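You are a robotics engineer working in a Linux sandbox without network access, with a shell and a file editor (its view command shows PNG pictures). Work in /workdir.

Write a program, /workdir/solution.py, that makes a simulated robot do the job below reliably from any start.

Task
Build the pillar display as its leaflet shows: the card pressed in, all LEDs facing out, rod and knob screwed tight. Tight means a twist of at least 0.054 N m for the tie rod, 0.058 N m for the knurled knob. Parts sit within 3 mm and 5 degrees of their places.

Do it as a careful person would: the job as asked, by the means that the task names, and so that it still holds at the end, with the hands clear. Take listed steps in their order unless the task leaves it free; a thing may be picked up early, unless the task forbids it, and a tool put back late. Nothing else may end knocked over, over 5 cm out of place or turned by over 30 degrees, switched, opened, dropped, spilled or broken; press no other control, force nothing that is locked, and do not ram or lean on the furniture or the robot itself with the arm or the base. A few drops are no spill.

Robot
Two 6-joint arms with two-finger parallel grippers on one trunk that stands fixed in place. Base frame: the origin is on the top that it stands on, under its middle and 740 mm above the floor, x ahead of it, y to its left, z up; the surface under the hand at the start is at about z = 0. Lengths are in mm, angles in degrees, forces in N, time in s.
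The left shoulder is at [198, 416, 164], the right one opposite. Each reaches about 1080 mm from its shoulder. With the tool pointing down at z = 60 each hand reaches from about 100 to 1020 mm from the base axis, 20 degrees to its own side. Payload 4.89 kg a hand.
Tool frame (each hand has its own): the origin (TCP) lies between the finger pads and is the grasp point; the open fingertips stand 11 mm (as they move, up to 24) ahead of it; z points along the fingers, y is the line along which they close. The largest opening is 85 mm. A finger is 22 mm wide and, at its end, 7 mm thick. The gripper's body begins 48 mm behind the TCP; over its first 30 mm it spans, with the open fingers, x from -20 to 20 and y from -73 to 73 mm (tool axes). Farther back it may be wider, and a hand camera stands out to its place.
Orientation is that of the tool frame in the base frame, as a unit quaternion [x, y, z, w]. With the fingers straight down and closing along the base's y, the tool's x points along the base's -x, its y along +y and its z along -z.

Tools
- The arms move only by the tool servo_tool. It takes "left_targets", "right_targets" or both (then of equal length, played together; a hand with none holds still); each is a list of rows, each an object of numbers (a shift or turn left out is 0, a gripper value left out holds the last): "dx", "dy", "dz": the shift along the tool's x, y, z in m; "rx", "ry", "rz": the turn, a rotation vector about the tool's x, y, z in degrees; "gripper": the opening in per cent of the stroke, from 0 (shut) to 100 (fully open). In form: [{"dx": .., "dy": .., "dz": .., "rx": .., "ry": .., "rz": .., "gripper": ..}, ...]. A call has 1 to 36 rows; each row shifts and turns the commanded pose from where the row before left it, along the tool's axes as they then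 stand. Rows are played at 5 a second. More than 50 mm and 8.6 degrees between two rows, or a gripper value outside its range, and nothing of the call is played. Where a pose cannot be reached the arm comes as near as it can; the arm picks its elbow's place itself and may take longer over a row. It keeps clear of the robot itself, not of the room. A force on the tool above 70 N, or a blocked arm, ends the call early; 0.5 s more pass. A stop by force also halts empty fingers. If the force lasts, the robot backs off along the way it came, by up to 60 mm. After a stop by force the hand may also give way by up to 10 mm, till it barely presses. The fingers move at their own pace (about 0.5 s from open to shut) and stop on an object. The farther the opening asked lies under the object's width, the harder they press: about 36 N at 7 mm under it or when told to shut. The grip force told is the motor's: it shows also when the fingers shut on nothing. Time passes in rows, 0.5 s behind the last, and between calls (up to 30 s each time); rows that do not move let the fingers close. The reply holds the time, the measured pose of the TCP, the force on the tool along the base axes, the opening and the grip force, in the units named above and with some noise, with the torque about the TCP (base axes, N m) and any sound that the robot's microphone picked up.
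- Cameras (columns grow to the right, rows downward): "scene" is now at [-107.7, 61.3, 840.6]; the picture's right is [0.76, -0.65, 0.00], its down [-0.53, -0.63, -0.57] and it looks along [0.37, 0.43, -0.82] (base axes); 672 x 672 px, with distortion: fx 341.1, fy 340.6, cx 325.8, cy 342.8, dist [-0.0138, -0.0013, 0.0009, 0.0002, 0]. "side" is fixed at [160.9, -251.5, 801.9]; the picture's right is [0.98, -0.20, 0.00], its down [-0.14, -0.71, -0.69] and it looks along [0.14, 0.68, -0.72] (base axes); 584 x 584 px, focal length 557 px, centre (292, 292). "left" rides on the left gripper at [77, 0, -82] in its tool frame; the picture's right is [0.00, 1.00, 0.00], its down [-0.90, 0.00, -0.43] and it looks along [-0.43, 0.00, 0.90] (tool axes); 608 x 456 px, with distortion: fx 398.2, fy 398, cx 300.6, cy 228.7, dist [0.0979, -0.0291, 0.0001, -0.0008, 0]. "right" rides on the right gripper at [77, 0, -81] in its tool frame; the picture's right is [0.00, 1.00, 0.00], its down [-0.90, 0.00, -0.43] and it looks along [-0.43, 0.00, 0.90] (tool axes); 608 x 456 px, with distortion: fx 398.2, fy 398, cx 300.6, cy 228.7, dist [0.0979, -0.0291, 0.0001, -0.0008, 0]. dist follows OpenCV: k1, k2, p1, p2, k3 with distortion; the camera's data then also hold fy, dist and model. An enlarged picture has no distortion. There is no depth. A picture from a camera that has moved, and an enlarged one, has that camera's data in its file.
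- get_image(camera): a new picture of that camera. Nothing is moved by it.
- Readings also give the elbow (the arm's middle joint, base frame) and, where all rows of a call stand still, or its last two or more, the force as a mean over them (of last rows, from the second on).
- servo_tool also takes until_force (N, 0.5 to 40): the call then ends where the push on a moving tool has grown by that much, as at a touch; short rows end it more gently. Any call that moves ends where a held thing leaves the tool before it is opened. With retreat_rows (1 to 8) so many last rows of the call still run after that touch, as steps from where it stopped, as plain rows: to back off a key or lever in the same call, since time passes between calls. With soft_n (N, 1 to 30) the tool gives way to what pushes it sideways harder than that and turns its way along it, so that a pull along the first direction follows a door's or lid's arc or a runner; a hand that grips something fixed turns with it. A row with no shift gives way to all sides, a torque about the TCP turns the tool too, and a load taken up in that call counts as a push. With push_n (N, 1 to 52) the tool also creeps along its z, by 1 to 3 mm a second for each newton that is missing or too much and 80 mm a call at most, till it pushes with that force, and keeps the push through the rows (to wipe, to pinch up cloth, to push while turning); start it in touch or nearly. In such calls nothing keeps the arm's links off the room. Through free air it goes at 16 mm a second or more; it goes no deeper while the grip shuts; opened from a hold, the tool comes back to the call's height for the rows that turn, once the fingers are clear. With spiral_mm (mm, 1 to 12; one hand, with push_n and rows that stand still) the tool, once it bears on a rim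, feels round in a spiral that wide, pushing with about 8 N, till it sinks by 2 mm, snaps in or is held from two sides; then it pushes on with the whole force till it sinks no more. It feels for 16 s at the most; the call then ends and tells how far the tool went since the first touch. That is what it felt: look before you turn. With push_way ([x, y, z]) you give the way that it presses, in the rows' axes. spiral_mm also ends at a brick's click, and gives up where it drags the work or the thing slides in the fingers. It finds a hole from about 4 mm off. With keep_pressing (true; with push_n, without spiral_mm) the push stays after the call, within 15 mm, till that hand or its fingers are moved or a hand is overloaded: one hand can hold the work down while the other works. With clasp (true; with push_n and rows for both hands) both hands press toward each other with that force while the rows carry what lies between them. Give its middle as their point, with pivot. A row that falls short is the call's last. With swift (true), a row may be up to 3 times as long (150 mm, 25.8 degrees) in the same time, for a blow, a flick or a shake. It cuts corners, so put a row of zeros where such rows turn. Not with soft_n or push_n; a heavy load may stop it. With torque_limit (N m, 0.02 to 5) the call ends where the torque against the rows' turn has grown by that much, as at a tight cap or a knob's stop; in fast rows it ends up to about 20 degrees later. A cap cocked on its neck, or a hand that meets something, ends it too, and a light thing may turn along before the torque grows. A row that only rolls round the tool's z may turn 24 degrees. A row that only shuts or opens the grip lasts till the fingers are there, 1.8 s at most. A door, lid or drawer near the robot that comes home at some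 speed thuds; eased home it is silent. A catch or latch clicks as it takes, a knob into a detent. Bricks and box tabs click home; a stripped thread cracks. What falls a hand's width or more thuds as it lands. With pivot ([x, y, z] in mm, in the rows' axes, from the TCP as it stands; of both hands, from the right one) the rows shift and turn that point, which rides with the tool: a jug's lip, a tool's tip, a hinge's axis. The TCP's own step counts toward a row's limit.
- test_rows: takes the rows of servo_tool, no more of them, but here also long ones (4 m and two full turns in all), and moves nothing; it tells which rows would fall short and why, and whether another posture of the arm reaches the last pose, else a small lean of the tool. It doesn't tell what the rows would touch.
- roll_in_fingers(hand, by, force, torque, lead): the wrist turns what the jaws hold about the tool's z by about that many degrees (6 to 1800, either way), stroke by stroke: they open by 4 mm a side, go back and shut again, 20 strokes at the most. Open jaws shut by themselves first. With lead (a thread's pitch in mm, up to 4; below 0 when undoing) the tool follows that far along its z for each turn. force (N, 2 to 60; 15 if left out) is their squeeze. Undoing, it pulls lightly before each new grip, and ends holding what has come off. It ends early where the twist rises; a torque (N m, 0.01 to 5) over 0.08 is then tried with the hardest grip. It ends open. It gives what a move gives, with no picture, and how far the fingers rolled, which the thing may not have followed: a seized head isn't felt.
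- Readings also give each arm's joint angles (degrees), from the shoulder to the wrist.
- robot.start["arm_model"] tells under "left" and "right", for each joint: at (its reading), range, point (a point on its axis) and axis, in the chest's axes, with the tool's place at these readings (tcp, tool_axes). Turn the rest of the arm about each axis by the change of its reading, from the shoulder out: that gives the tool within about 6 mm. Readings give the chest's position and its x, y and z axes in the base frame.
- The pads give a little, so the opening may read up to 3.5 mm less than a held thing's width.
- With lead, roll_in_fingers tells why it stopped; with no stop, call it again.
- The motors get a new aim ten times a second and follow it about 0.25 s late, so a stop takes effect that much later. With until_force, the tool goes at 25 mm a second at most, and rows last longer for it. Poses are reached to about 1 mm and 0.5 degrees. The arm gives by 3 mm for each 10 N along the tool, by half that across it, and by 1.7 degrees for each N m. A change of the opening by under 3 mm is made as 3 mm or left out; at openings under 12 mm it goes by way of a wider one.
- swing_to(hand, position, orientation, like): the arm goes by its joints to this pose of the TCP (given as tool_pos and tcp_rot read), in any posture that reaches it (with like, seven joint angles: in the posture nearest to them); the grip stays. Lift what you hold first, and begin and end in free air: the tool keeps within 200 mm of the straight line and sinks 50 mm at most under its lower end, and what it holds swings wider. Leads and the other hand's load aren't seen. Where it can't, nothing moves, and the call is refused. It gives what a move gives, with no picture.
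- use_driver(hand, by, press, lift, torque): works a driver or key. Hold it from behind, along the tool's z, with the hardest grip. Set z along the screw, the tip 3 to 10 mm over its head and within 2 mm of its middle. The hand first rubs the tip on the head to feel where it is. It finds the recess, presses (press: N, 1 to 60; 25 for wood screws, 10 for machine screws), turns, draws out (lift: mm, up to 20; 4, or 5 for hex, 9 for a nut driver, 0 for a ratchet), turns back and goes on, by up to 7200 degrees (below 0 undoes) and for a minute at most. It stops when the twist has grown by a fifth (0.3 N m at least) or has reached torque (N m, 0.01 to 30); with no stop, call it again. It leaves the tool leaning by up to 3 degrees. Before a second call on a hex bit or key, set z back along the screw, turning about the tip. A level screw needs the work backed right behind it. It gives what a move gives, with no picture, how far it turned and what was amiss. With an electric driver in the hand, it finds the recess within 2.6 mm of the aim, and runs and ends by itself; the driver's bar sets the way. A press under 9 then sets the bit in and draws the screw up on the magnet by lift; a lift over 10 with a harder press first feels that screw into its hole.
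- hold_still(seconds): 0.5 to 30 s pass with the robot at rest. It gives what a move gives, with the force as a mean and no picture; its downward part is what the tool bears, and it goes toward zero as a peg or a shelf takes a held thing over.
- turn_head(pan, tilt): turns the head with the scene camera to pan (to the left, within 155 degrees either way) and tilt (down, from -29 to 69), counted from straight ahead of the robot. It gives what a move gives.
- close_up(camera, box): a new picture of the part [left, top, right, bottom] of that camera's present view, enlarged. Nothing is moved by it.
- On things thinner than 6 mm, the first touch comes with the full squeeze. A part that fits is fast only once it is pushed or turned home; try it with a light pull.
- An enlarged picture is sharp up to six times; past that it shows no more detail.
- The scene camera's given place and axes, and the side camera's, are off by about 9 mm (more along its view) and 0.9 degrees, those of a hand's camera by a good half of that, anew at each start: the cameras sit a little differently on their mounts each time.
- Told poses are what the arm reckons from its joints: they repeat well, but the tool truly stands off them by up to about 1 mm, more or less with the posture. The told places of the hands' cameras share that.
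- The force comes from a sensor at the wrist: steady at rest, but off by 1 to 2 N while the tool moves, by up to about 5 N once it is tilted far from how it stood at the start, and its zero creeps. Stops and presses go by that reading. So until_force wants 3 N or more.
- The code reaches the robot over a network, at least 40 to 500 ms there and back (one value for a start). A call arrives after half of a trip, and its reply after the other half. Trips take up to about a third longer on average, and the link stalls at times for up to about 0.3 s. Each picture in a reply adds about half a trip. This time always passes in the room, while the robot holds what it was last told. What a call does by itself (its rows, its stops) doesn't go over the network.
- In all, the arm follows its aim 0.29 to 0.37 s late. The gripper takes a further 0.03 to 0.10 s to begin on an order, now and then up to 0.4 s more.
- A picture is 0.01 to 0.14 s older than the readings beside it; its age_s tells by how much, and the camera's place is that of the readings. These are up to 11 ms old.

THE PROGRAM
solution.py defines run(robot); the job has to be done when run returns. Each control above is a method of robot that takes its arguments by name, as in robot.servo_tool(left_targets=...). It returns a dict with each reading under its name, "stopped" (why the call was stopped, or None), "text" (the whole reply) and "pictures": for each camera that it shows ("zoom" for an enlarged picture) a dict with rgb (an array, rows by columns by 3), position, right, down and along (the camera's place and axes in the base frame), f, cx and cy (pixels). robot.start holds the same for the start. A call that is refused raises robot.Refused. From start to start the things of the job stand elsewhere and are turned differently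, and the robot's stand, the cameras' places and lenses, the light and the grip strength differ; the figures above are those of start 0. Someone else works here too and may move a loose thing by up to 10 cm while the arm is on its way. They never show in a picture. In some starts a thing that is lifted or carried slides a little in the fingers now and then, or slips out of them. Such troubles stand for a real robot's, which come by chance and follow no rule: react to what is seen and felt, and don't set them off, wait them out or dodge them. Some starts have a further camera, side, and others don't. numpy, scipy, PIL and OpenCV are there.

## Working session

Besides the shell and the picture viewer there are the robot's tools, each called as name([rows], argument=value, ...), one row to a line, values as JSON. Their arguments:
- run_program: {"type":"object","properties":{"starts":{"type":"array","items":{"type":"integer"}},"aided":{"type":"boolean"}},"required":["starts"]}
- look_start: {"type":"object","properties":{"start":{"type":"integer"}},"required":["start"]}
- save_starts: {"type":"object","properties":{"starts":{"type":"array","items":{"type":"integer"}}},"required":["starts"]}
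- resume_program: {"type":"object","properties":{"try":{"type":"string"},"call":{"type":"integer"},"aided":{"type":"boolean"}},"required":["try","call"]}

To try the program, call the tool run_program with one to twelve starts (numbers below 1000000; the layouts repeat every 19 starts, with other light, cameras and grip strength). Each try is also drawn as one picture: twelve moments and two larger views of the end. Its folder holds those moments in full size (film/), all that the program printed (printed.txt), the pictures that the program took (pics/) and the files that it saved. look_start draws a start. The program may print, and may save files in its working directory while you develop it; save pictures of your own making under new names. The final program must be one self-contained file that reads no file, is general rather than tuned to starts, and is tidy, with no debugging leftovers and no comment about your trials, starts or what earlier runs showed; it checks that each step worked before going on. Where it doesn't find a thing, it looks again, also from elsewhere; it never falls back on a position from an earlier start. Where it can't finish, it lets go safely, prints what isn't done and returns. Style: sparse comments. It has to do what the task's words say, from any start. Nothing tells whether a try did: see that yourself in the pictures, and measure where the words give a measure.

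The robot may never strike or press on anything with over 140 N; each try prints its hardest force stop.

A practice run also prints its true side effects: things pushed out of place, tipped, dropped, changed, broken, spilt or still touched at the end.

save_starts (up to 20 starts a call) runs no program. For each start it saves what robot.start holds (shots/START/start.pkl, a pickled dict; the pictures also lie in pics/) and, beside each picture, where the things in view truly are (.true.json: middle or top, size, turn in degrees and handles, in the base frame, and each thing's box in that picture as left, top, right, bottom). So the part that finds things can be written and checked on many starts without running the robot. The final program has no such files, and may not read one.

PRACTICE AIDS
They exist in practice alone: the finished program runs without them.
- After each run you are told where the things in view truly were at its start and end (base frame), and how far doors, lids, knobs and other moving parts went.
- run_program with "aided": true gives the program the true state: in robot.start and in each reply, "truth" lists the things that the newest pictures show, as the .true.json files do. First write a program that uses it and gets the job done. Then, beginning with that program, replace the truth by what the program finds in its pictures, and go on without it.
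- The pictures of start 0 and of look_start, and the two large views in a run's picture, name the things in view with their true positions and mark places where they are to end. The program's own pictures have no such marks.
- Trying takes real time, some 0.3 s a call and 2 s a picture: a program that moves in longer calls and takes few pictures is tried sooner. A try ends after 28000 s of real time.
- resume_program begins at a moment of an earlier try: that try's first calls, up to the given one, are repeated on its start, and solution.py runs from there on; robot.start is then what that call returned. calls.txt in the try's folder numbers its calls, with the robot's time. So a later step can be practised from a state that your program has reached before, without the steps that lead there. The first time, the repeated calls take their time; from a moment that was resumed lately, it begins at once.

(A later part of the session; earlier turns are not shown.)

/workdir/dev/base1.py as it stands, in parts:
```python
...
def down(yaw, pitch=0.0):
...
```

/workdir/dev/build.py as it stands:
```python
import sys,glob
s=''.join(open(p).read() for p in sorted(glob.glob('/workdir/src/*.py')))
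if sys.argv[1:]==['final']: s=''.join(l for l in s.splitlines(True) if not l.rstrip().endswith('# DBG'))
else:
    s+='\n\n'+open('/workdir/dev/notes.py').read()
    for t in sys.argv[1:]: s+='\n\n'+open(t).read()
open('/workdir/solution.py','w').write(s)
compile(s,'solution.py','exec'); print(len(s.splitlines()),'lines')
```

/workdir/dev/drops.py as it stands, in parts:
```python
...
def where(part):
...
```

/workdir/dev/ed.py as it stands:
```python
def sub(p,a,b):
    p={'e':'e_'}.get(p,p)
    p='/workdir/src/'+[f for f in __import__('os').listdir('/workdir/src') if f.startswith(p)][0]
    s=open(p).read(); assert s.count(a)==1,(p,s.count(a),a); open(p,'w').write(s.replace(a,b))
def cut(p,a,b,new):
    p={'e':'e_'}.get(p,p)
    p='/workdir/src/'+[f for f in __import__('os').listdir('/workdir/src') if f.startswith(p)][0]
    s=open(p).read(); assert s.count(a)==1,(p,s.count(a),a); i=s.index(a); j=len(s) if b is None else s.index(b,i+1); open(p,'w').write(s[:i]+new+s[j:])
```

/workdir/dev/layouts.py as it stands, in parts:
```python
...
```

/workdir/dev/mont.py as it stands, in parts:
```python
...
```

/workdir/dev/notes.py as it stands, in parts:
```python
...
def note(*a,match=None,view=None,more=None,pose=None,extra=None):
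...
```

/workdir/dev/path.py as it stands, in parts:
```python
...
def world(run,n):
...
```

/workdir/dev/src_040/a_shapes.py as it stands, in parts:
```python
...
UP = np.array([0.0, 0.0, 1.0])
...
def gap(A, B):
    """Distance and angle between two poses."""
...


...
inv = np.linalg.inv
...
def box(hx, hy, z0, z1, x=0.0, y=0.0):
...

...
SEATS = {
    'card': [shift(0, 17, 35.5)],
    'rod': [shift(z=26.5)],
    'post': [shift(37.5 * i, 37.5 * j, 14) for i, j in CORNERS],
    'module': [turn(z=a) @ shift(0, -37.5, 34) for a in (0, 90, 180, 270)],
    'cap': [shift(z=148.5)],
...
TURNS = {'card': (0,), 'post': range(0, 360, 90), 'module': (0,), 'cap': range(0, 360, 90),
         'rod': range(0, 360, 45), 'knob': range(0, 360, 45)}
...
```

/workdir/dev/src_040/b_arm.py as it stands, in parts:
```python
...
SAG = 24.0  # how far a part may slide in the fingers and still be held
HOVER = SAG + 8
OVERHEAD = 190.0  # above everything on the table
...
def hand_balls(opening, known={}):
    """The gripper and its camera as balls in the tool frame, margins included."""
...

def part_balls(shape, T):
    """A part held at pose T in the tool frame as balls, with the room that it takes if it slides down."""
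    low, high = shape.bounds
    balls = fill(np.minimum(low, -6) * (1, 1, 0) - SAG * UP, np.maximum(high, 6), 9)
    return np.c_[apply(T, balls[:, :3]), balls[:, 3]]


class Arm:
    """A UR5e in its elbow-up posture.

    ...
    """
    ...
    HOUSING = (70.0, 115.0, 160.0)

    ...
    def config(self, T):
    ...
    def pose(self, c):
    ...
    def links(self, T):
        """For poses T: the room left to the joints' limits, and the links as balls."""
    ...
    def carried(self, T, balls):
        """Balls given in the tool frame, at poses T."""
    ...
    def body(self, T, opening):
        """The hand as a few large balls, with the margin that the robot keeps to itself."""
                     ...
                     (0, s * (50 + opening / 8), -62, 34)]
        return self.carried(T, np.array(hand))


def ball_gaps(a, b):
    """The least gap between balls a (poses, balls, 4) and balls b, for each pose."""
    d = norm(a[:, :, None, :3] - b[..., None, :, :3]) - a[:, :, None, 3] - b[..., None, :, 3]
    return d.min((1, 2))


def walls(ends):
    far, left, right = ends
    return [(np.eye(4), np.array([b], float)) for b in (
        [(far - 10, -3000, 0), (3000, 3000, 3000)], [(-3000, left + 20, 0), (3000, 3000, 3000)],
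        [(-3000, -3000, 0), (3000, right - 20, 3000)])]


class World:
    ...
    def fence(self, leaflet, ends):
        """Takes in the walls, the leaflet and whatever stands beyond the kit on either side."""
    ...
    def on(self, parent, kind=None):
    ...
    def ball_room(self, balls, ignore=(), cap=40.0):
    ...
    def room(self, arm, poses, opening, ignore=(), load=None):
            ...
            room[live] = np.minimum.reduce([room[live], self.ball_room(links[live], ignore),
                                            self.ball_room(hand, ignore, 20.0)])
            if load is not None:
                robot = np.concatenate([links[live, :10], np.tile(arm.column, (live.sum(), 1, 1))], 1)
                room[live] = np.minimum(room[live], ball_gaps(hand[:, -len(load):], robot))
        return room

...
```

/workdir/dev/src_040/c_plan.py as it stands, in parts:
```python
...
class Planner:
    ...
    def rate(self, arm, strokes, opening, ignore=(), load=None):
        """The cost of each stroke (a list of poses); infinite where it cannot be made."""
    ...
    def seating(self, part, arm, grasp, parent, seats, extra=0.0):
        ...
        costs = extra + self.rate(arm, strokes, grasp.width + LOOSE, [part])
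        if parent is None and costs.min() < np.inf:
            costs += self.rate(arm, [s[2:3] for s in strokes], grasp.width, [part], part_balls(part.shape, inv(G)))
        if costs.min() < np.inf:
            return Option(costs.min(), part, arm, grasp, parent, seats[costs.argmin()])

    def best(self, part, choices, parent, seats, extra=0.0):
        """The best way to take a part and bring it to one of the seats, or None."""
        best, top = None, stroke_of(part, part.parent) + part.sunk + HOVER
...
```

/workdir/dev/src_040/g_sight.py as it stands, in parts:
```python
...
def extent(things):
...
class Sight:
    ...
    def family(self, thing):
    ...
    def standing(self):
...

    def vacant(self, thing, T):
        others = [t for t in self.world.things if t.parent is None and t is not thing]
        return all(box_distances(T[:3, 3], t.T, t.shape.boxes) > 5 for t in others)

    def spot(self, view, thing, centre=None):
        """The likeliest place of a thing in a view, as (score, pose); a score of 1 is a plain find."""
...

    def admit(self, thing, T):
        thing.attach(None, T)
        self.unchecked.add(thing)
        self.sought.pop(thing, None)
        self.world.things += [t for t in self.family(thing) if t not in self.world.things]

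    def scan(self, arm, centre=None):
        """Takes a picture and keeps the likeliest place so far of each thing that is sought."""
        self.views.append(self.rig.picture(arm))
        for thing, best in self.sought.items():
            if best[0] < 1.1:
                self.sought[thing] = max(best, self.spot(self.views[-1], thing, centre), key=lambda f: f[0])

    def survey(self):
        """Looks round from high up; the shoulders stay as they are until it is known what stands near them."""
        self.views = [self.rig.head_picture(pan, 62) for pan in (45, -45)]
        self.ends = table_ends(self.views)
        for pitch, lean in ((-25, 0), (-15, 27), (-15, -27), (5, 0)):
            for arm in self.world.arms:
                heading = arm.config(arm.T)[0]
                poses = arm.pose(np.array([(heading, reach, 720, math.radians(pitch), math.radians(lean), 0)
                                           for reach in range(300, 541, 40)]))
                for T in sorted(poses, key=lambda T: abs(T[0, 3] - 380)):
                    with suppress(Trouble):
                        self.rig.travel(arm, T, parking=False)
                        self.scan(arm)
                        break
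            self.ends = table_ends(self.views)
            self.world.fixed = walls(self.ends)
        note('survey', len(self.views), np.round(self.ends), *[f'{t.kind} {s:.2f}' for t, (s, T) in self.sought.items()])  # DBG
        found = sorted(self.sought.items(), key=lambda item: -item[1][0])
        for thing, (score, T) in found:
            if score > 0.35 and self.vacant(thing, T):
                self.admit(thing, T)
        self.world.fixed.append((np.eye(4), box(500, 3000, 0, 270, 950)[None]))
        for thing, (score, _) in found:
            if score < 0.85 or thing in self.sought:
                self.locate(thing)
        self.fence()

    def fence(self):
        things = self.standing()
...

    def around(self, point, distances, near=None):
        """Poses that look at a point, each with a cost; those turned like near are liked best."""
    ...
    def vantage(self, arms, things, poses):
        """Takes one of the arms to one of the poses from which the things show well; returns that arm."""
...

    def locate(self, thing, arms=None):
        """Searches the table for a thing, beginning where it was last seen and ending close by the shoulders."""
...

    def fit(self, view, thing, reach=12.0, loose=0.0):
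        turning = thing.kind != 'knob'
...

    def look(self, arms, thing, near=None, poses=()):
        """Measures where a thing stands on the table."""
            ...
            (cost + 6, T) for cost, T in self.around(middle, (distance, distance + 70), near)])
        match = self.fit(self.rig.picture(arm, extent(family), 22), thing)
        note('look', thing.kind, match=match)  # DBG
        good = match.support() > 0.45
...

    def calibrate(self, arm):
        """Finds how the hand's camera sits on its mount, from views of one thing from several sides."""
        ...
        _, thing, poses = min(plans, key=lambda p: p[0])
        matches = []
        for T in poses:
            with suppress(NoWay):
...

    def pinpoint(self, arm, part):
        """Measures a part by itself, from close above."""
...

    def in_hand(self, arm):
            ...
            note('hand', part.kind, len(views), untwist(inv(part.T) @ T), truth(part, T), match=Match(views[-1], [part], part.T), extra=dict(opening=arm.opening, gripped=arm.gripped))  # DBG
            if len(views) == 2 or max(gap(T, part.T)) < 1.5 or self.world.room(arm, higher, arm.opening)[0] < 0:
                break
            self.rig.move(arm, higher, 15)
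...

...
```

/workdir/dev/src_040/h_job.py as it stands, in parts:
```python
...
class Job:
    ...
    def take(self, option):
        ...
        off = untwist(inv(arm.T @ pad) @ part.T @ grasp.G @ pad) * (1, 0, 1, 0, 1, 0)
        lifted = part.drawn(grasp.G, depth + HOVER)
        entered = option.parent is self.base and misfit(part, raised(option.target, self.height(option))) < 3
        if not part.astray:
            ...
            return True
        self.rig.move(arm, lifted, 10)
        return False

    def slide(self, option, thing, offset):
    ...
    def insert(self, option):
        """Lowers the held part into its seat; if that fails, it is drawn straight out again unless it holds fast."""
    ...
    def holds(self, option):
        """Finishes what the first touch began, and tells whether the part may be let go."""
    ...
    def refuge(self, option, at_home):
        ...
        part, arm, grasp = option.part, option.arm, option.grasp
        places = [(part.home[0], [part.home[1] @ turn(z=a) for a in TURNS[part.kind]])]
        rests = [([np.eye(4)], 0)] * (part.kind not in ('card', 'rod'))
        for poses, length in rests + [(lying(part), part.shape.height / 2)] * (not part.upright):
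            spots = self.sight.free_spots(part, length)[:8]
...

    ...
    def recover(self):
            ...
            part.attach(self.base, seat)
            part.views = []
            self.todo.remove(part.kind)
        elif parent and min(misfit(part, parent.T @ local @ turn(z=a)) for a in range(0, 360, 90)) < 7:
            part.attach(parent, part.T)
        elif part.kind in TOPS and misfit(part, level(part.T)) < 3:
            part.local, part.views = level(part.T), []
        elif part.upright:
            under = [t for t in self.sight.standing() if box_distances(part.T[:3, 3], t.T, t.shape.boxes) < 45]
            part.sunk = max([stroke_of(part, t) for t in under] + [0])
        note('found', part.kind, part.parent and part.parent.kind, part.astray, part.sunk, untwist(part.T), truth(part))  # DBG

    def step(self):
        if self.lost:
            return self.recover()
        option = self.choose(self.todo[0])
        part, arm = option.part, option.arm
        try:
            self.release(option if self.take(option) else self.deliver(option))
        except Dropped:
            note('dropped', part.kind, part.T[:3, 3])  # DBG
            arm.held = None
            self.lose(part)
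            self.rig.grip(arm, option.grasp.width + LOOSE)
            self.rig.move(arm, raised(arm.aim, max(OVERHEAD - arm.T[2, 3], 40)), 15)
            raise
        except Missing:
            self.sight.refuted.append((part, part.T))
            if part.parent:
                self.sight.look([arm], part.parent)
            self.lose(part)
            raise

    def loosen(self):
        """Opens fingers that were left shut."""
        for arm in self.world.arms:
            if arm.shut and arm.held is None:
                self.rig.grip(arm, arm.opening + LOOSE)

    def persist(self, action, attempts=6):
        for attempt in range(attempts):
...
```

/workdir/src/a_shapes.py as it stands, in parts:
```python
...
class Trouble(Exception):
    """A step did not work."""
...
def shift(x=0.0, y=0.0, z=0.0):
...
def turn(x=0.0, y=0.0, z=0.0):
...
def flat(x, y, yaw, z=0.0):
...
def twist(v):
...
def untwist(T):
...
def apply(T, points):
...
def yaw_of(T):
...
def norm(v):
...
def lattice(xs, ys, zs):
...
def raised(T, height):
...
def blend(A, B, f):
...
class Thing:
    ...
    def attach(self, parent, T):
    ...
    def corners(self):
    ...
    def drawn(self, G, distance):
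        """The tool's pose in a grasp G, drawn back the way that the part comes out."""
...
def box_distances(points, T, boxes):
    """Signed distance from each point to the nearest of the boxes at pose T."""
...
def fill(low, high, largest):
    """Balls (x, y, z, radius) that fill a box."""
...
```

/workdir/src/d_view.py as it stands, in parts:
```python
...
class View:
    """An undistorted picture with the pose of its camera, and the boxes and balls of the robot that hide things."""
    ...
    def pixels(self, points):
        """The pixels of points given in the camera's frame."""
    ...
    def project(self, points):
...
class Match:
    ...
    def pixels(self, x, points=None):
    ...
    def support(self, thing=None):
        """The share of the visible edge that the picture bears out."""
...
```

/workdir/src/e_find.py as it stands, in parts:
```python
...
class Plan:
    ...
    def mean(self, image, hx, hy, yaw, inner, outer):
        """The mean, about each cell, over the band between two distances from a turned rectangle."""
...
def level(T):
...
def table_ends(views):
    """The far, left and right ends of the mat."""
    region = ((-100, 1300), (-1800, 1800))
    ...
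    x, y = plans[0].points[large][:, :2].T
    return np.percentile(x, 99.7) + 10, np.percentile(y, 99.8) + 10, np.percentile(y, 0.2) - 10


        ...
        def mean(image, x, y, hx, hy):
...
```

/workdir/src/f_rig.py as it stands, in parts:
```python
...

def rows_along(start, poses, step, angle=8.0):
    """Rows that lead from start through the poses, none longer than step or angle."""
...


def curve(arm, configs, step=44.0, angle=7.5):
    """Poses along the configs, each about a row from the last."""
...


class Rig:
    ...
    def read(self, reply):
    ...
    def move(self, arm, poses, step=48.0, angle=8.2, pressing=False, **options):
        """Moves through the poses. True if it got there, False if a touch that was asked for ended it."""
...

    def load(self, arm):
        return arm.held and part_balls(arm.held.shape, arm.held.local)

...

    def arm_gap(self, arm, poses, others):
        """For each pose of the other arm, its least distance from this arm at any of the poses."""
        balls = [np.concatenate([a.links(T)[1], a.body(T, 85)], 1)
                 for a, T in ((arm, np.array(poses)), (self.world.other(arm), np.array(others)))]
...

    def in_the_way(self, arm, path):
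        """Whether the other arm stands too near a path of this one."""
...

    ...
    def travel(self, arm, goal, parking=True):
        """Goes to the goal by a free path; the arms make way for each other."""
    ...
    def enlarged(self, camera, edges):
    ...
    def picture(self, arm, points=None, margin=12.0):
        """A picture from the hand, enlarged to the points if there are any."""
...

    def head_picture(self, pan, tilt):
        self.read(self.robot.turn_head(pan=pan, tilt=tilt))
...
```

View /tmp/a.png

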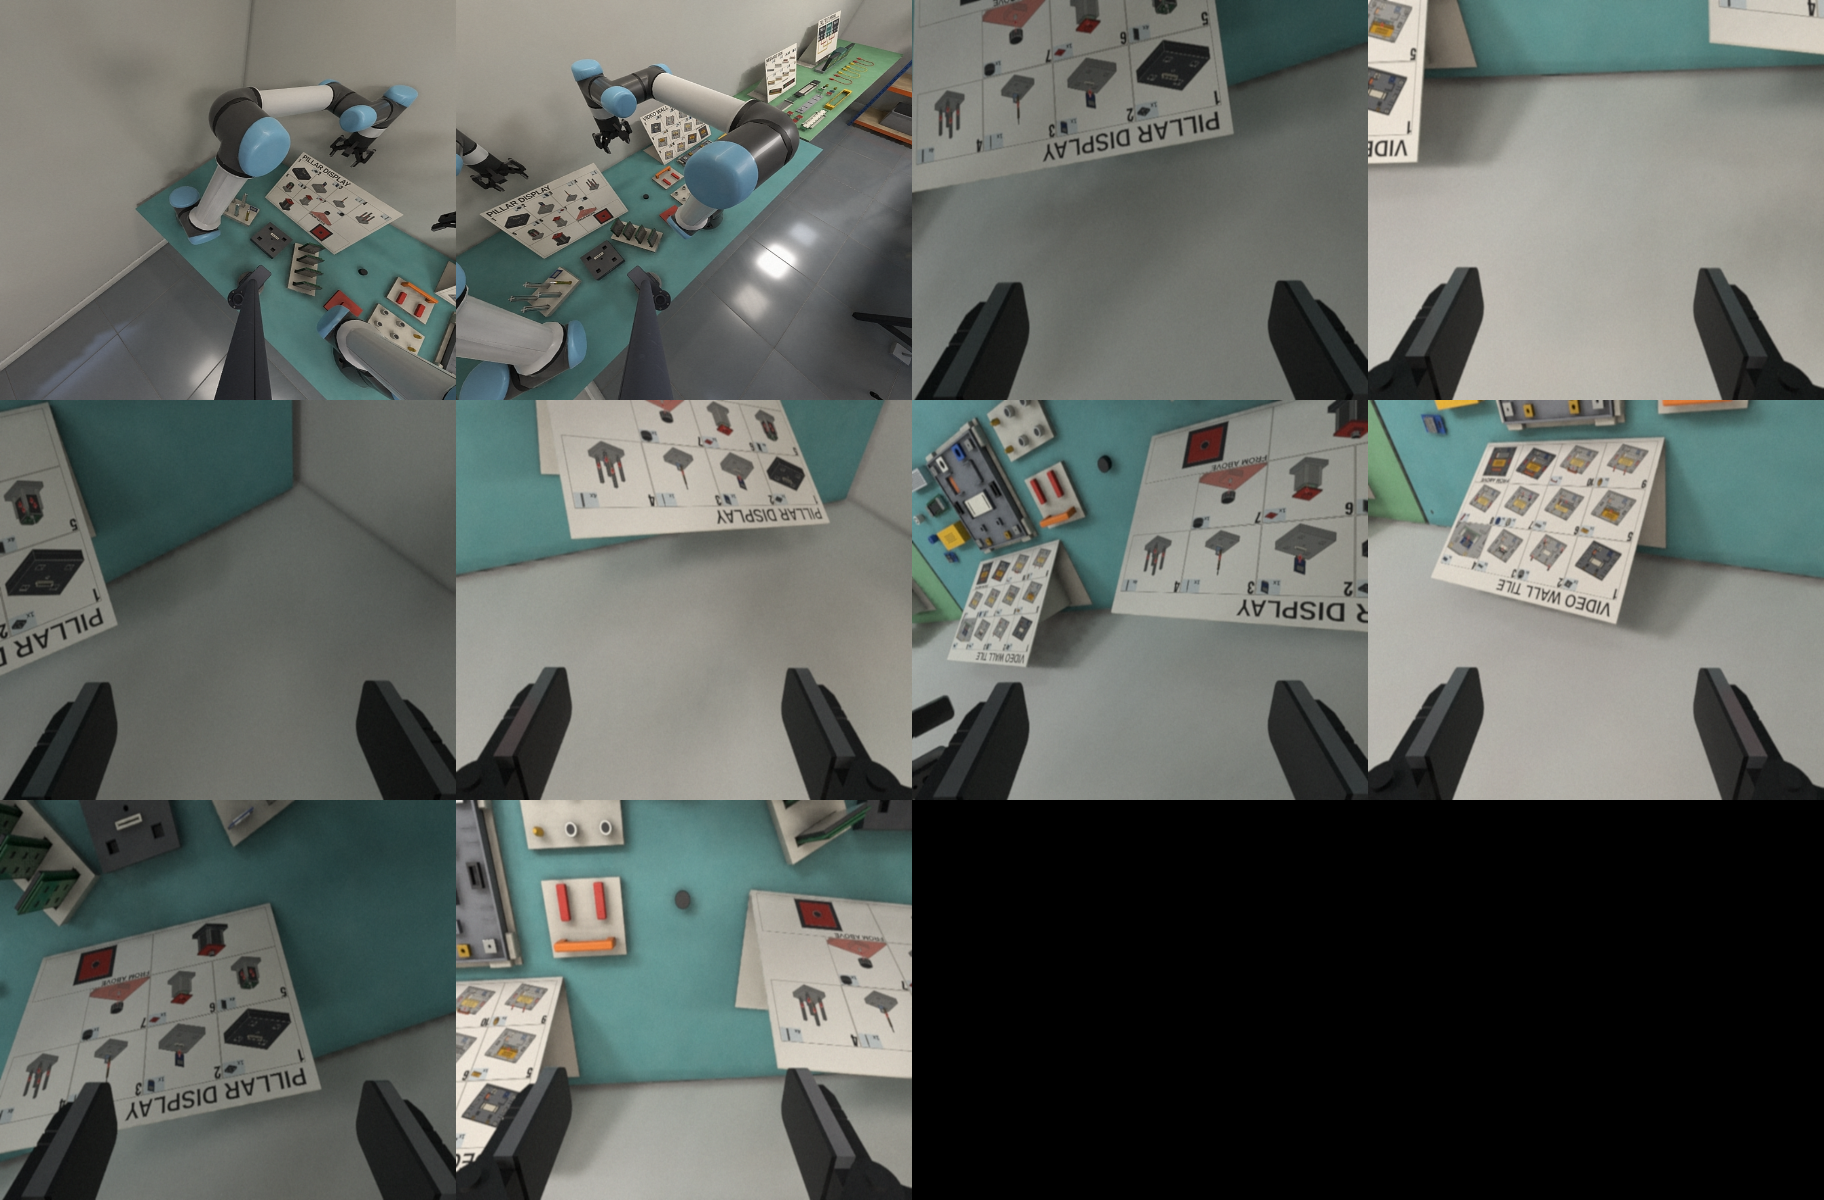

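```bash
cd /workdir && python3 - <<'EOF'
import sys; sys.path.insert(0,'dev')
from ed import *
# --- table ends
sub('e',"    return np.percentile(x, 99.7) + 10, np.percentile(y, 99.8) + 10, np.percentile(y, 0.2) - 10",
"    return np.percentile(x, 99.7) + 10, max(np.percentile(y, 99.8) + 10, 500), min(np.percentile(y, 0.2) - 10, -500)")
sub('e','"""The far, left and right ends of the mat."""','"""The far, left and right ends of the mat, which reaches at least as far as the arms\' feet."""')
# --- head pictures
cut('f','    def head_picture(self, pan, tilt):',None,'''    def head_pictures(self, pan, centres):
        """The whole view from the head, and enlarged pictures of the table round the centres."""
        self.read(self.robot.turn_head(pan=pan, tilt=62))
        size = np.array(self.robot.start['pictures']['scene']['rgb'].shape[1::-1])
        views = [View(*self.enlarged('scene', [0, 0, *size.tolist()]))]
        for x, y in centres:
            uv = views[0].project(lattice((x - 220, x + 220), (y - 220, y + 220), (0,))) / views[0].rgb.shape[1::-1]
            edges = np.clip([uv.min(0), uv.max(0)], 0, 1) * size
            views.append(View(*self.enlarged('scene', edges.ravel().round().tolist())))
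        return views
''')
# --- survey
cut('g','    def vacant(self, thing, T):','    def spot(self','''    def vacant(self, thing, T):
        others = [t for t in self.standing() if t is not thing and t not in self.sought]
        return all(box_distances(T[:3, 3], t.T, t.shape.boxes) > 5 for t in others)

''')
cut('g','    def admit(self, thing, T):','    def fence(self):','''    def admit(self, thing, T):
        thing.attach(None, T)
        self.unchecked.add(thing)
        self.world.things += [t for t in self.family(thing) if t not in self.world.things]

    def accept(self, thing):
        """Ends the search for a thing; what was thought to stand in the same place is sought afresh."""
        self.admit(thing, self.sought.pop(thing)[1])
        for other, (score, T) in self.sought.items():
            if score and not self.vacant(other, T):
                self.sought[other] = (0.0, None)

    def scan(self, view, centre=None):
        """Keeps the likeliest place so far of each thing that is sought; the arms keep clear of a fair guess."""
        self.views.append(view)
        for thing, (best, _) in self.sought.items():
            score, T = self.spot(view, thing, centre) if best < 1.1 else (0, None)
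            note('spot', thing.kind, len(self.views), f'{score:.2f}', T[:2, 3].round(), round(yaw_of(T))) if score > 0.5 else 0  # DBG
            if score > best:
                self.sought[thing] = score, T
                if score > 0.35 and (thing in self.unchecked or thing not in self.world.things):
                    self.admit(thing, T)

    def survey(self):
        """Looks round from high up; the shoulders stay as they are until it is known what stands near them."""
        for side in (1, -1):
            centres = [(330, side * y) for y in (-150, 200, 560)]
            whole, *parts = self.rig.head_pictures(45 * side, centres)
            self.views.append(whole)
            self.ends = table_ends(self.views)
            for view, centre in zip(parts, centres):
                self.scan(view, centre)
        for pitch, lean in ((-20, 0), (-10, 27), (-10, -27), (22, -30), (22, 0), (22, 30)):
            for arm in self.world.arms:
                heading = arm.config(arm.T)[0]
                poses = arm.pose(np.array([(heading, reach, 720, math.radians(pitch), math.radians(lean), 0)
                                           for reach in range(300, 541, 40)]))
                for T in sorted(poses, key=lambda T: abs(T[0, 3] - 380)):
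                    with suppress(Trouble):
                        self.rig.travel(arm, T, parking=False)
                        self.scan(self.rig.picture(arm))
                        break
            self.ends = table_ends(self.views)
            self.world.fixed = walls(self.ends)
        note('survey', len(self.views), np.round(self.ends), *[f'{t.kind} {s:.2f}' for t, (s, T) in self.sought.items()])  # DBG
        self.world.fixed.append((np.eye(4), box(500, 3000, 0, 270, 950)[None]))
        while self.sought:
            self.locate(max(self.sought, key=lambda thing: self.sought[thing][0]), enough=0.85)
        self.fence()

''')
cut('g','    def locate(self, thing, arms=None):','    def fit(self','''    def locate(self, thing, arms=None, enough=1.05):
        """Searches the table for a thing, beginning where it was last seen and ending close by the shoulders."""
        arms, known = arms or self.world.arms, thing in self.world.things
        self.sought.setdefault(thing, (0.0, None))
        sure = [t for t in self.standing() if t not in self.sought] or arms
        middle = np.mean([t.T[:2, 3] for t in ([thing] if known and thing not in self.unchecked else sure)], 0)
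        spots = [(thing.T[:2, 3] + (d, d), arms, thing.T[:2, 3]) for d in (0, 70, -70) if known]
        for xs, ys, teams in (((200, 480), range(-600, 901, 250), [arms]),
                              ((130, 340), range(-725, 901, 250), [[arm] for arm in arms])):
            spots += [(p, team, None) for p in sorted(itertools.product(xs, ys), key=lambda p: norm(p - middle))
                      for team in teams]
        for k, (spot, team, centre) in enumerate(spots):
            if self.sought[thing][0] > max(0.75, enough - 0.05 * k):
                return self.accept(thing)
            with suppress(NoWay):
                self.scan(self.rig.picture(self.vantage(team, [], self.around([*spot, 0], (470, 540)))), centre)
                note('locate', thing.kind, np.round(spot), f'{self.sought[thing][0]:.2f}', view=self.views[-1])  # DBG
        del self.sought[thing]
        raise (Missing if thing.kind in SEATS else Trouble)(f'the {thing.kind} was not found')

''')
# --- calibration
cut('g','        matches = []\n        for T in poses:','    def pinpoint(','''        views = []
        for T in poses:
            with suppress(NoWay):
                self.rig.travel(arm, T)
                views.append(self.rig.picture(arm, thing.corners(), 45))
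        arm.calibrated = self.find_eye(arm, thing, views)
        if not arm.calibrated:
            self.refuted.append((thing, thing.T))
            self.locate(thing)
            raise Trouble(f'the {arm.name} camera could not be set up')

    def find_eye(self, arm, thing, views):
        """Fits the camera's place on its mount and the thing's place on the table to the views together."""
        def residuals(v):
            arm.eye = twist(v[:6])
            errors = [m.errors(m.pixels(np.r_[v[6:9], 0, 0, v[9]]))[m.fits] / m.scale / math.sqrt(m.fits.sum())
                      for m in matches]
            return np.concatenate([e / 0.1 for e in errors] + [v / (5, 5, 8, 0.6, 0.6, 0.6, 30, 30, 0.3, 10)])
        tries, before = [], thing.T
        for depth in (0, 8, -8, 16, -16):
            arm.eye = shift(z=depth)
            tries.append([self.fit(view, thing, 22, 1.0) for view in views])
        matches = max(tries, key=lambda found: sum(m.support() ** 2 for m in found))
        for least, reach in ((2, 8), (3, 4), (3, 0)):
            [note('cal', thing.kind, match=m) for m in matches if reach == 0]  # DBG
            matches = [m for m in matches if m.support() > 0.55]
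            if len(matches) < least:
                break
            v = least_squares(residuals, np.zeros(10)).x
            error = 0.1 * norm(residuals(v)[:-10]) / math.sqrt(len(matches))
            thing.local = level(thing.T) @ flat(*v[[6, 7, 9]])
            note('eye', arm.name, len(matches), v, f'{error:.2f}')  # DBG
            if reach == 0 and error < 0.7:
                return True
            matches = [self.fit(view, thing, reach, 0.3) for view in views]
        arm.eye, thing.local = np.eye(4), before
        return False

''')
sub('g','''        match = self.fit(self.rig.picture(arm, extent(family), 22), thing)
''','''        if not arm.calibrated:
            self.calibrate(arm)
            return self.look([arm], thing, near, poses)
        match = self.fit(self.rig.picture(arm, extent(family), 22), thing)
''')
# --- clearance
cut('b','def part_balls(','class Arm:','''def part_balls(shape, T, sag=SAG):
    """A part held at pose T in the tool frame as balls, with the room that it takes if it slides down."""
    low, high = shape.bounds
    balls = fill(np.minimum(low, -6) * (1, 1, 0) - sag * UP, np.maximum(high, 6), 9)
    return np.c_[apply(T, balls[:, :3]), balls[:, 3]]


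''')
sub('b','''        return self.carried(T, np.array(hand))
''','''        return self.carried(T, np.array(hand))

    def bulk(self, T):
        """The whole arm as large balls, with what it holds."""
        balls = [self.links(T)[1], self.body(T, 85)]
        if self.held:
            *half, top = self.held.shape.bounds[1]
            axis = apply(self.held.local, lattice((0,), (0,), np.linspace(0, top, 4)))
            balls.append(self.carried(T, np.c_[axis, np.full(4, norm(half) + 10)]))
        return np.concatenate(balls, 1)

    def collar_gaps(self, balls):
        """For each pose, the least gap between the balls and the wide part of the first joint, just over the table."""
        d = np.stack([norm(balls[..., :2] - self.foot[:2]) - 99, np.abs(balls[..., 2] - 77) - 39], -1)
        return (norm(np.maximum(d, 0)) + np.minimum(d.max(-1), 0) - balls[..., 3]).min(1)
''')
sub('b','''                                            self.ball_room(hand, ignore, 20.0)])
''','''                                            self.ball_room(hand, ignore, 20.0),
                                            *(a.collar_gaps(hand) for a in self.arms)])
''')
sub('b',"ball_gaps(hand[:, -len(load):], robot))","ball_gaps(hand[:, -len(load):], robot) - 6)")
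cut('f','        balls = [np.concatenate([a.links(T)[1], a.body(T, 85)], 1)','    def in_the_way','''        return ball_gaps(self.world.other(arm).bulk(np.array(others)), arm.bulk(np.array(poses)).reshape(-1, 4))

''')
cut('f','    def load(self, arm):','    def arm_gap(','''    def load(self, arm, sag=SAG):
        return arm.held and part_balls(arm.held.shape, arm.held.local, sag)

    def clearest(self, arm, ways, ends, load):
        """The first way that has room to spare, else the one with most, or None; near its ends it may be tight.

        A way is a path and the same path in fine steps.
        """
        best, most, tight = None, -np.inf, self.world.room(arm, ends, arm.opening, load=load)
        for path, fine in ways:
            room, points = self.world.room(arm, fine, arm.opening, load=load), np.array(fine)[:, :3, 3]
            need = np.minimum(12, np.min([r - 1 + 0.08 * norm(points - T[:3, 3]) for r, T in zip(tight, ends)], 0))
            if (room >= need).all():
                return path
            if (room >= np.minimum(need, 0)).all() and (room - need).min() > most:
                best, most = path, (room - need).min()
        return best

    def way_up(self, arm, T, sag=SAG):
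        """Two poses that lead from T into the open: a step aside from under the robot's joints, and a rise."""
        offsets = [np.zeros(2)] + [d * turn(z=a)[:2, 0] for d in (12, 25, 45, 75) for a in range(0, 360, 45)]
        rise = np.arange(0, max(OVERHEAD + 70 - T[2, 3], 1), 12)
        ways = (([shift(*o) @ T, shift(*o, rise[-1]) @ T],
                 [shift(*f * o) @ T for f in np.arange(0, 1, 0.125)] + [shift(*o, h) @ T for h in rise]) for o in offsets)
        return self.clearest(arm, ways, [T], self.load(arm, sag))

    def arcs(self, arm, first, last):
        """Ways between two poses; a long one leads over the top of everything."""
        start, end, heights = arm.config(first), arm.config(last), [None, 0, 490, 580, 650, 720]
        if norm(last[:2, 3] - first[:2, 3]) > 120:
            balls = arm.carried(np.array([first, last]), self.load(arm) if arm.held else hand_balls(arm.opening))
            over = max(np.array([start[2], end[2]]) + OVERHEAD - (balls[..., 2] - balls[..., 3]).min(1))
            heights = [min(over, 720), min(over + 70, 720)] + heights
        for height in heights:
            tops = [np.r_[c[:2], max(height, start[2], end[2]), c[3:]] for c in (start, end) if height is not None]
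            for top in tops:
                rise = min(top[2] + arm.WRIST * math.sin(top[3]) - arm.SHOULDER, 720)
                top[1] = min(top[1], arm.WRIST * math.cos(top[3]) + math.sqrt(740 ** 2 - rise ** 2))
            yield curve(arm, [start, *tops, end]), curve(arm, [start, *tops, end], 14, 5)

    def route(self, arm, goal):
        """A free path to the goal, or None."""
        ends, load = [arm.aim, goal], self.load(arm)
        if self.world.room(arm, goal, arm.opening, load=load)[0] < -0.5:
            return None
        path = self.clearest(arm, self.arcs(arm, *ends), ends, load)
        if path is None and min(T[2, 3] for T in ends) < OVERHEAD + 50:
            out, back = (self.way_up(arm, T) for T in ends)
            tops = out and back and [out[-1], back[-1]]
            path = tops and self.clearest(arm, self.arcs(arm, *tops), tops, load)
            path = path and between(arm.aim, out) + path + between(back[1], [back[0], goal])
        return path

''')
cut('f','def rows_along(','def curve(','''def between(start, poses, step=44.0, angle=7.5):
    """Poses that lead from start straight through the given ones, in steps no longer than step or angle."""
    found = []
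    for last, goal in zip([start, *poses], poses):
        distance, degrees = gap(last, goal)
        count = max(1, math.ceil(max(distance / step, degrees / angle) - 1e-6))
        found += [blend(last, goal, (k + 1) / count) for k in range(count)]
    return found


def rows_along(start, poses, step, angle):
    poses = between(start, poses, step, angle)
    steps = [untwist(inv(a) @ b) * (1e-3, 1e-3, 1e-3, 1, 1, 1) for a, b in zip([start] + poses, poses)]
    return [dict(zip(('dx', 'dy', 'dz', 'rx', 'ry', 'rz'), v.tolist())) for v in steps]


''')
sub('g',"            if len(views) == 2 or max(gap(T, part.T)) < 1.5 or self.world.room(arm, higher, arm.opening)[0] < 0:\n",
"            cramped = self.world.room(arm, higher, arm.opening, load=self.rig.load(arm))[0] < 0\n            if len(views) == 2 or max(gap(T, part.T)) < 1.5 or cramped:\n")
sub('c','''        if parent is None and costs.min() < np.inf:
            costs += self.rate(arm, [s[2:3] for s in strokes], grasp.width, [part], part_balls(part.shape, inv(G)))
''','''        if costs.min() < np.inf:
            under, load = [part, parent] + (self.world.on(parent) if parent else []), part_balls(part.shape, inv(G))
            room = self.world.room(arm, [s[2] for s in strokes], grasp.width, under, load)
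            costs += np.where(room < 0, np.inf, np.maximum(8 - room, 0) ** 2 / 12)
''')
sub('h','''        lifted = part.drawn(grasp.G, depth + HOVER)
''','''        lifted = [part.drawn(grasp.G, depth + HOVER)]
''')
sub('h','''        self.rig.move(arm, lifted, 10)
        return False
''','''        if depth == 0:
            low = raised(arm.aim, 6)
            aside = (self.rig.way_up(arm, low, 0) or [low])[0]
            lifted = [low, aside, raised(aside, HOVER - 6)]
        self.rig.move(arm, lifted, 10)
        return False
''')
sub('h','''        places = [(part.home[0], [part.home[1] @ turn(z=a) for a in TURNS[part.kind]])]
''','''        places = [(part.home[0], [part.home[1] @ turn(z=a) for a in TURNS[part.kind]])]
        at_home = at_home and part.home[0]
''')
EOF
python3 dev/build.py && (timeout 550 python3 dev/plan_test.py 0 1 2 3 4 5 6 7 8 9 > /tmp/p1.txt 2>&1 & timeout 550 python3 dev/plan_test.py 10 11 12 13 14 15 16 17 18 > /tmp/p2.txt 2>&1; wait; cat /tmp/p1.txt /tmp/p2.txt)
```

```text
2486 lines
0 10s 3s [0. 0.] [30.  5.] cL7/22 rL1/0 pL0/0 pL1/0 pL1/0 pL5/15 mL7/22 mL7/22 mL8/22 mL7/22 cL1/0 kL4/0
1 5s 4s [0. 0.] [0. 0.] cL7/22 rR4/0 pR1/0 pL1/0 pR0/0 pR0/0 mL5/22 mL6/22 mR6/22 mR6/22 cL4/14 kR3/0
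2 4s 4s [0. 0.] [0. 0.] cR7/22 rR0/0 pR1/0 pR0/0 pR0/0 pR1/0 mR6/22 mR5/22 mR6/22 mR6/22 cR0/0 kR3/0
3 4s 5s [0. 0.] [0. 0.] cR10/22 rR2/0 pR3/15 pL4/0 pL1/0 pL2/0 mL6/22 mR6/22 mR7/22 mR5/22 cL0/0 kR3/0
4 5s 4s [0. 0.] [0. 0.] cR7/22 rR0/0 pR2/15 pR1/0 pR2/15 pR1/0 mR5/22 mR5/22 mR6/22 mR7/16 cR4/28 kR3/0
5 4s 4s [0. 0.] [0. 0.] cL7/22 rR4/0 pR0/0 pR1/0 pR0/0 pL1/15 mL5/22 mR5/22 mR6/22 mR7/22 cR4/28 kR3/0
6 4s 2s [15. -1.] [0. 0.] cL7/22 rL0/0 pL0/0 pL0/0 pL0/0 pL2/0 mL6/22 mL8/16 mL8/22 mL7/22 cL0/0 K---
7 5s 4s [0. 0.] [0. 0.] cL7/22 rR4/0 pR0/0 pR0/0 pL1/15 pR0/0 mL4/22 mL5/22 mR6/22 mR7/16 cR2/14 kR3/0
8 7s 2s [59. 12.] [0. 0.] cL8/22 rL0/0 pL0/0 pL0/0 pL0/0 pL1/0 mL6/22 mL7/22 mL8/22 mL7/22 cL0/0 kL3/0
9 4s 3s [0. 0.] [0. 0.] cL7/22 rL0/0 pL0/0 pL0/0 pL0/0 pL0/0 mL5/22 mL6/22 mL6/22 mL6/22 cL0/0 kL3/0
10 4s 3s [15. -1.] [0. 0.] cL7/22 rL1/0 pL0/0 pL0/0 pL2/15 pL3/15 mL7/22 mL8/22 mL7/22 mL8/22 cL1/0 kL5/0
11 4s 2s [45. -6.] [0. 0.] cL12/16 rL1/0 pL1/0 pL1/0 pL1/0 pL5/15 mL7/22 mL7/22 mL7/22 mL8/22 cL2/14 K---
12 3s 2s [15. -1.] [0. 0.] cL7/22 rL0/0 pL0/0 pL0/0 pL0/0 pL0/0 mL5/22 mL6/22 mL6/22 mL6/22 cL0/0 K---
13 4s 5s [0. 0.] [0. 0.] cL7/22 rR5/0 pL0/0 pL0/0 pR3/0 pL2/15 mL6/22 mR6/22 mR6/22 mR5/22 cL1/14 kR3/0
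14 5s 3s [0. 0.] [0. 0.] cL7/22 rL0/0 pL2/15 pL1/15 pL1/15 pL1/0 mL5/22 mL6/22 mL7/16 mL8/22 cL1/14 kL5/0
15 12s 3s [73. 18.] [23. 19.] cL12/16 rL0/0 pL0/0 pL2/0 pL5/15 pL5/15 mL7/22 mL7/22 mL7/22 mL8/22 cL0/0 kL4/0
16 4s 4s [0. 0.] [0. 0.] cR8/22 rR0/0 pR0/0 pR0/0 pR0/0 pR0/0 mR8/22 mR8/22 mR6/22 mR6/22 cR0/0 kR4/0
17 6s 4s [0. 0.] [0. 0.] cL7/22 rL1/0 pL0/0 pL0/0 pL5/0 pL5/15 mL7/22 mL8/22 mL7/22 mL8/16 cL2/0 kL4/0
18 3s 3s [0. 0.] [0. 0.] cL8/22 rL0/0 pL1/0 pL1/15 pL0/0 pL0/0 mL6/22 mL6/22 mL7/22 mL6/22 cL0/0 kL3/0
```

```bash
cd /workdir && grep -n "knob" runs/040_start71/log.txt | cut -c1-170 | head -30; grep -n "knob" runs/040_start78/log.txt | cut -c1-170 | tail; cat dev/show.py; cat dev/inject.py; cat dev/resc.py | head -40
```

```text
1:63 survey 10 [  690.   657. -1350.] base 0.41 holder 0.42 rack 0.41 cap 0.00 knob 1.14
211:1247 choose knob left 5.2 base [  0.   0. 174.] 28 0
212:1255 look knob n=139 s=0.54 [ 1.65 -1.48  0.    0.    0.    0.  ] #136
213:1255 orient knob 0 0.61 0.61
214:1260 pin knob 0.00 [-0.63  0.56  0.02 -0.07 -0.02  0.  ] TRUE [-54.2 -36.3   0.5] tilt 0 n=142 s=0.03 [-0.63  0.56  0.02 -0.07 -0.02  0.  ] #137
215:1260 trouble the knob is not where it was seen
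216:1285 far knob [ 364. -295.] 0.32 0.29 0.26 #138
217:1318 near knob 0.28 TRUE [ 3.4 -0.4  2.2] tilt 0 #139
218:1357 far knob [218.  65.] 0.33 0.31 0.29 #140
219:1394 near knob 0.37 TRUE [ 20.3 613.8 -23.9] tilt 0 #141
220:1394 found knob None True 0 [507.61 250.34  15.26  65.07 -93.7  -76.89] TRUE [614.1  -9.4 -23.9] tilt 0
222:1394 trouble no arm can bring the knob to the base
224:1394 trouble no arm can bring the knob to the base
226:1394 trouble no arm can bring the knob to the base
228:1394 trouble no arm can bring the knob to the base
230:1394 trouble no arm can bring the knob to the base
6:75 locate knob [480 150] 0.60 #5
7:80 locate knob [ 200 -100] 0.88 #6
193:1018 choose knob right 5.2 base [  0.   0. 174.] 28 0
194:1024 look knob n=132 s=0.50 [ 1.15 -0.05  0.    0.    0.    0.  ] #115
195:1024 orient knob 0 0.55 0.55
196:1029 pin knob 0.00 [-0.6  -0.5   0.52  0.69 -0.11  0.  ] TRUE [-0.5  0.7 -0. ] tilt 0 n=140 s=0.56 [-0.6  -0.5   0.52  0.69 -0.11  0.  ] #116
197:1036 seize knob False 28.1 [-0.02 -0.24 -0.41 -0.12 -0.08 -0.08] [-0.94  0.07  2.43]
198:1038 hand knob 1 [ 0.01 -0.01 -0.29  0.    0.    0.  ] TRUE [-0.3 -0.1  0.1] tilt 0 n=101 s=0.00 [0. 0. 0. 0. 0. 0.] #117
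199:1042 dropped knob [ 219.76 -133.63  221.83]
200:1045 trouble the knob left the fingers
import sys,glob; sys.path.insert(0,'/workdir/dev')
from mont import mont
run=sys.argv[1]; fs=[glob.glob(f'/workdir/runs/{run}*/dbg/{int(n):03d}_*.jpg')[0] for n in sys.argv[2:]]
mont(fs,'/tmp/a.png',min(len(fs),3 if len(fs)>4 else 2),1.0 if len(fs)<=4 else 0.85)
import copy,traceback
PLAN=dict(drop=0.2,slide=0.0,kinds=dict(card=2.5,rod=2.5,cap=2,knob=4),mover=0.15)
def run(robot):
    job=Job(robot); start_notes(job); rig=job.rig
    rng=np.random.default_rng(int(abs(robot.start['right_tool_pos'][1])*10+robot.start['pictures']['scene']['rgb'].sum()%1000))
    S=dict(mode=None,done=set(),stage='')
    take,move,aim,insert=job.take,rig.move,job.aim,job.insert
    def drop(arm):
        S['mode']=None; note('INJECT drop',arm.held.kind,np.round(arm.T[:3,3]))
        rig.servo(arm,[{'gripper':min((arm.opening+4)/0.852,100)},{},{},{},{},{}]); rig.servo(arm,[{'gripper':0}])
        raise Dropped('injected')
    def take2(o):
        part,arm,kind=o.part,o.arm,o.part.kind; S['stage']='take'; S['mode']=None
        fresh=id(part) not in S['done']; u=rng.random(); w0=(PLAN['kinds'] or {}).get(kind,1)
        if fresh and u<PLAN['slide'] and kind not in('cap','knob'):
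            G=o.grasp; s=rng.uniform(0.15,1)*{'card':15,'rod':42,'post':27,'module':24}[kind]
            aside=apply(G.G,(0,0,PAD))[0]; w=rng.uniform(-1,1)*s/12
            fake=copy.copy(G); fake.G=shift(z=s)@G.G@shift(z=PAD)@turn(y=w)@shift(z=-PAD)
            if kind=='module':
                P=apply(shift(z=s)@G.G,(0,0,PAD)); w=-math.copysign(rng.uniform(0.1,0.4)*s,aside); fake.G=shift(*P)@turn(y=-w)@shift(*-P)@shift(z=s)@G.G
            if kind=='rod' and s>26: fake.width=6
            o.grasp=fake
            try: r=take(o)
            finally: o.grasp=G
            S['done'].add(id(part)); part.local=part.local@fake.G@inv(G.G); note('INJECT slide',kind,f'{s:.0f} {w:.1f}'); return r
        r=take(o); S['done'].add(id(part))
        if fresh and rng.random()<PLAN['drop']*w0: S['mode']=rng.choice(['travel'])
        if S['mode']=='lift' : move(arm,shift(*rng.uniform(-4,4,2),rng.uniform(-15,5))@arm.aim); drop(arm)
        return r
    def move2(arm,poses,*a,**k):
        P=np.array(poses).reshape(-1,4,4)
        if S['mode']=='travel' and arm.held and len(P)>4 and norm(P[-1,:2,3]-arm.T[:2,3])>60:
            move(arm,P[:rng.integers(len(P)//4+1,len(P)*3//4+1)],*a,**k); drop(arm)
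        return move(arm,poses,*a,**k)
    def insert2(o):
        if S['mode']: drop(o.arm)
        return insert(o)
    look=job.sight.look
    def look2(arms,thing,*a,**k):
        if thing not in job.sight.unchecked and (thing.kind,) not in S['done'] and rng.random()<PLAN['mover']:
            S['done'].add((thing.kind,)); d=rng.uniform(25,100)*turn(z=rng.uniform(0,360))[:2,0]; w=rng.uniform(-25,25)
            thing.local=shift(*d)@thing.local@turn(z=w); note('INJECT mover',thing.kind,d.round(),round(w))
        return look(arms,thing,*a,**k)
    job.sight.look=look2
    job.take,rig.move,job.insert=take2,move2,insert2
    try: job.build(); print('built')
    except Trouble as t: print('Stopped',t,job.todo); note('STOP',t)
    except Exception: print(traceback.format_exc()[-900:]); note('CRASH')
    job.withdraw()
import sys; sys.path.insert(0,'/workdir/dev')
from lib import *
from plan_test import layout
def setup(s):
    L=layout(s); st=pickle.load(open(f'/workdir/shots/{s}/start.pkl','rb'))
    arms=[Arm('left',(60,420)),Arm('right',(60,-420))]
    for a in arms:
        a.T=shift(*st[a.name+'_tool_pos']); a.T[:3,:3]=Rotation.from_quat(st[a.name+'_tcp_rot']).as_matrix(); a.calibrated=True
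    w=World(arms); th={k:Thing(k,flat(*L[k])) for k in ('base','holder','rack','cap','knob')}
    w.things=list(th.values())+stock(th['holder'],th['rack'])
    lx,ly,lyaw=L['leaflet']; w.fence(flat(lx,ly,lyaw+90)@shift(-97),(lx+120,L['holder'][1]+320,-1200))
    return w,th
if __name__=='__main__':
  for s,pose in ((11,[322.7,604.1,39.0,-21.9,118.2,-113.9]),(17,[358.8,177.5,3.7,87.5,25.9,25.8]),(18,[442.1,589.9,3.7,-17.0,-117.2,118.4])):
    w,th=setup(s); p=Planner(w); card=[t for t in w.things if t.kind=='card'][0]; card.attach(None,twist(np.array(pose))); card.views=[1]
    print(s,card.T[:3,2],card.T[:3,1])
    for across in (0,1):
        ch=slanted_grasps('card',across)
        for arm in w.arms:
            a=p.rate(arm,[[card.drawn(g.G,h) for h in (0,25,32)] for g in ch],min(ch[0].width+SPARE,85),[card])
            b=p.rate(arm,[[card.drawn(g.G,1)] for g in ch],ch[0].width,[card])
            c=[p.seating(card,arm,g,th['holder'],[card.home[1]]) is not None for g in ch]
            print(across,arm.name,len(ch),(a<np.inf).sum(),(b<np.inf).sum(),sum(c),((a+b<np.inf)&c).sum())
            if across:
              for g in ch:
                T=card.T@g.G
                if T[2,2]<-0.3 and arm.name=='left' and s==17: print('   ',np.round(T[2,2],2),T[2,3].round(1),w.room(arm,T,58,[card]).round(1),w.room(arm,raised(T,1),40,[card]).round(1))
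```

```bash
cd /workdir && python3 dev/show.py 040_start71 136 137 138 139 140 141
```

```text
(no output)
```

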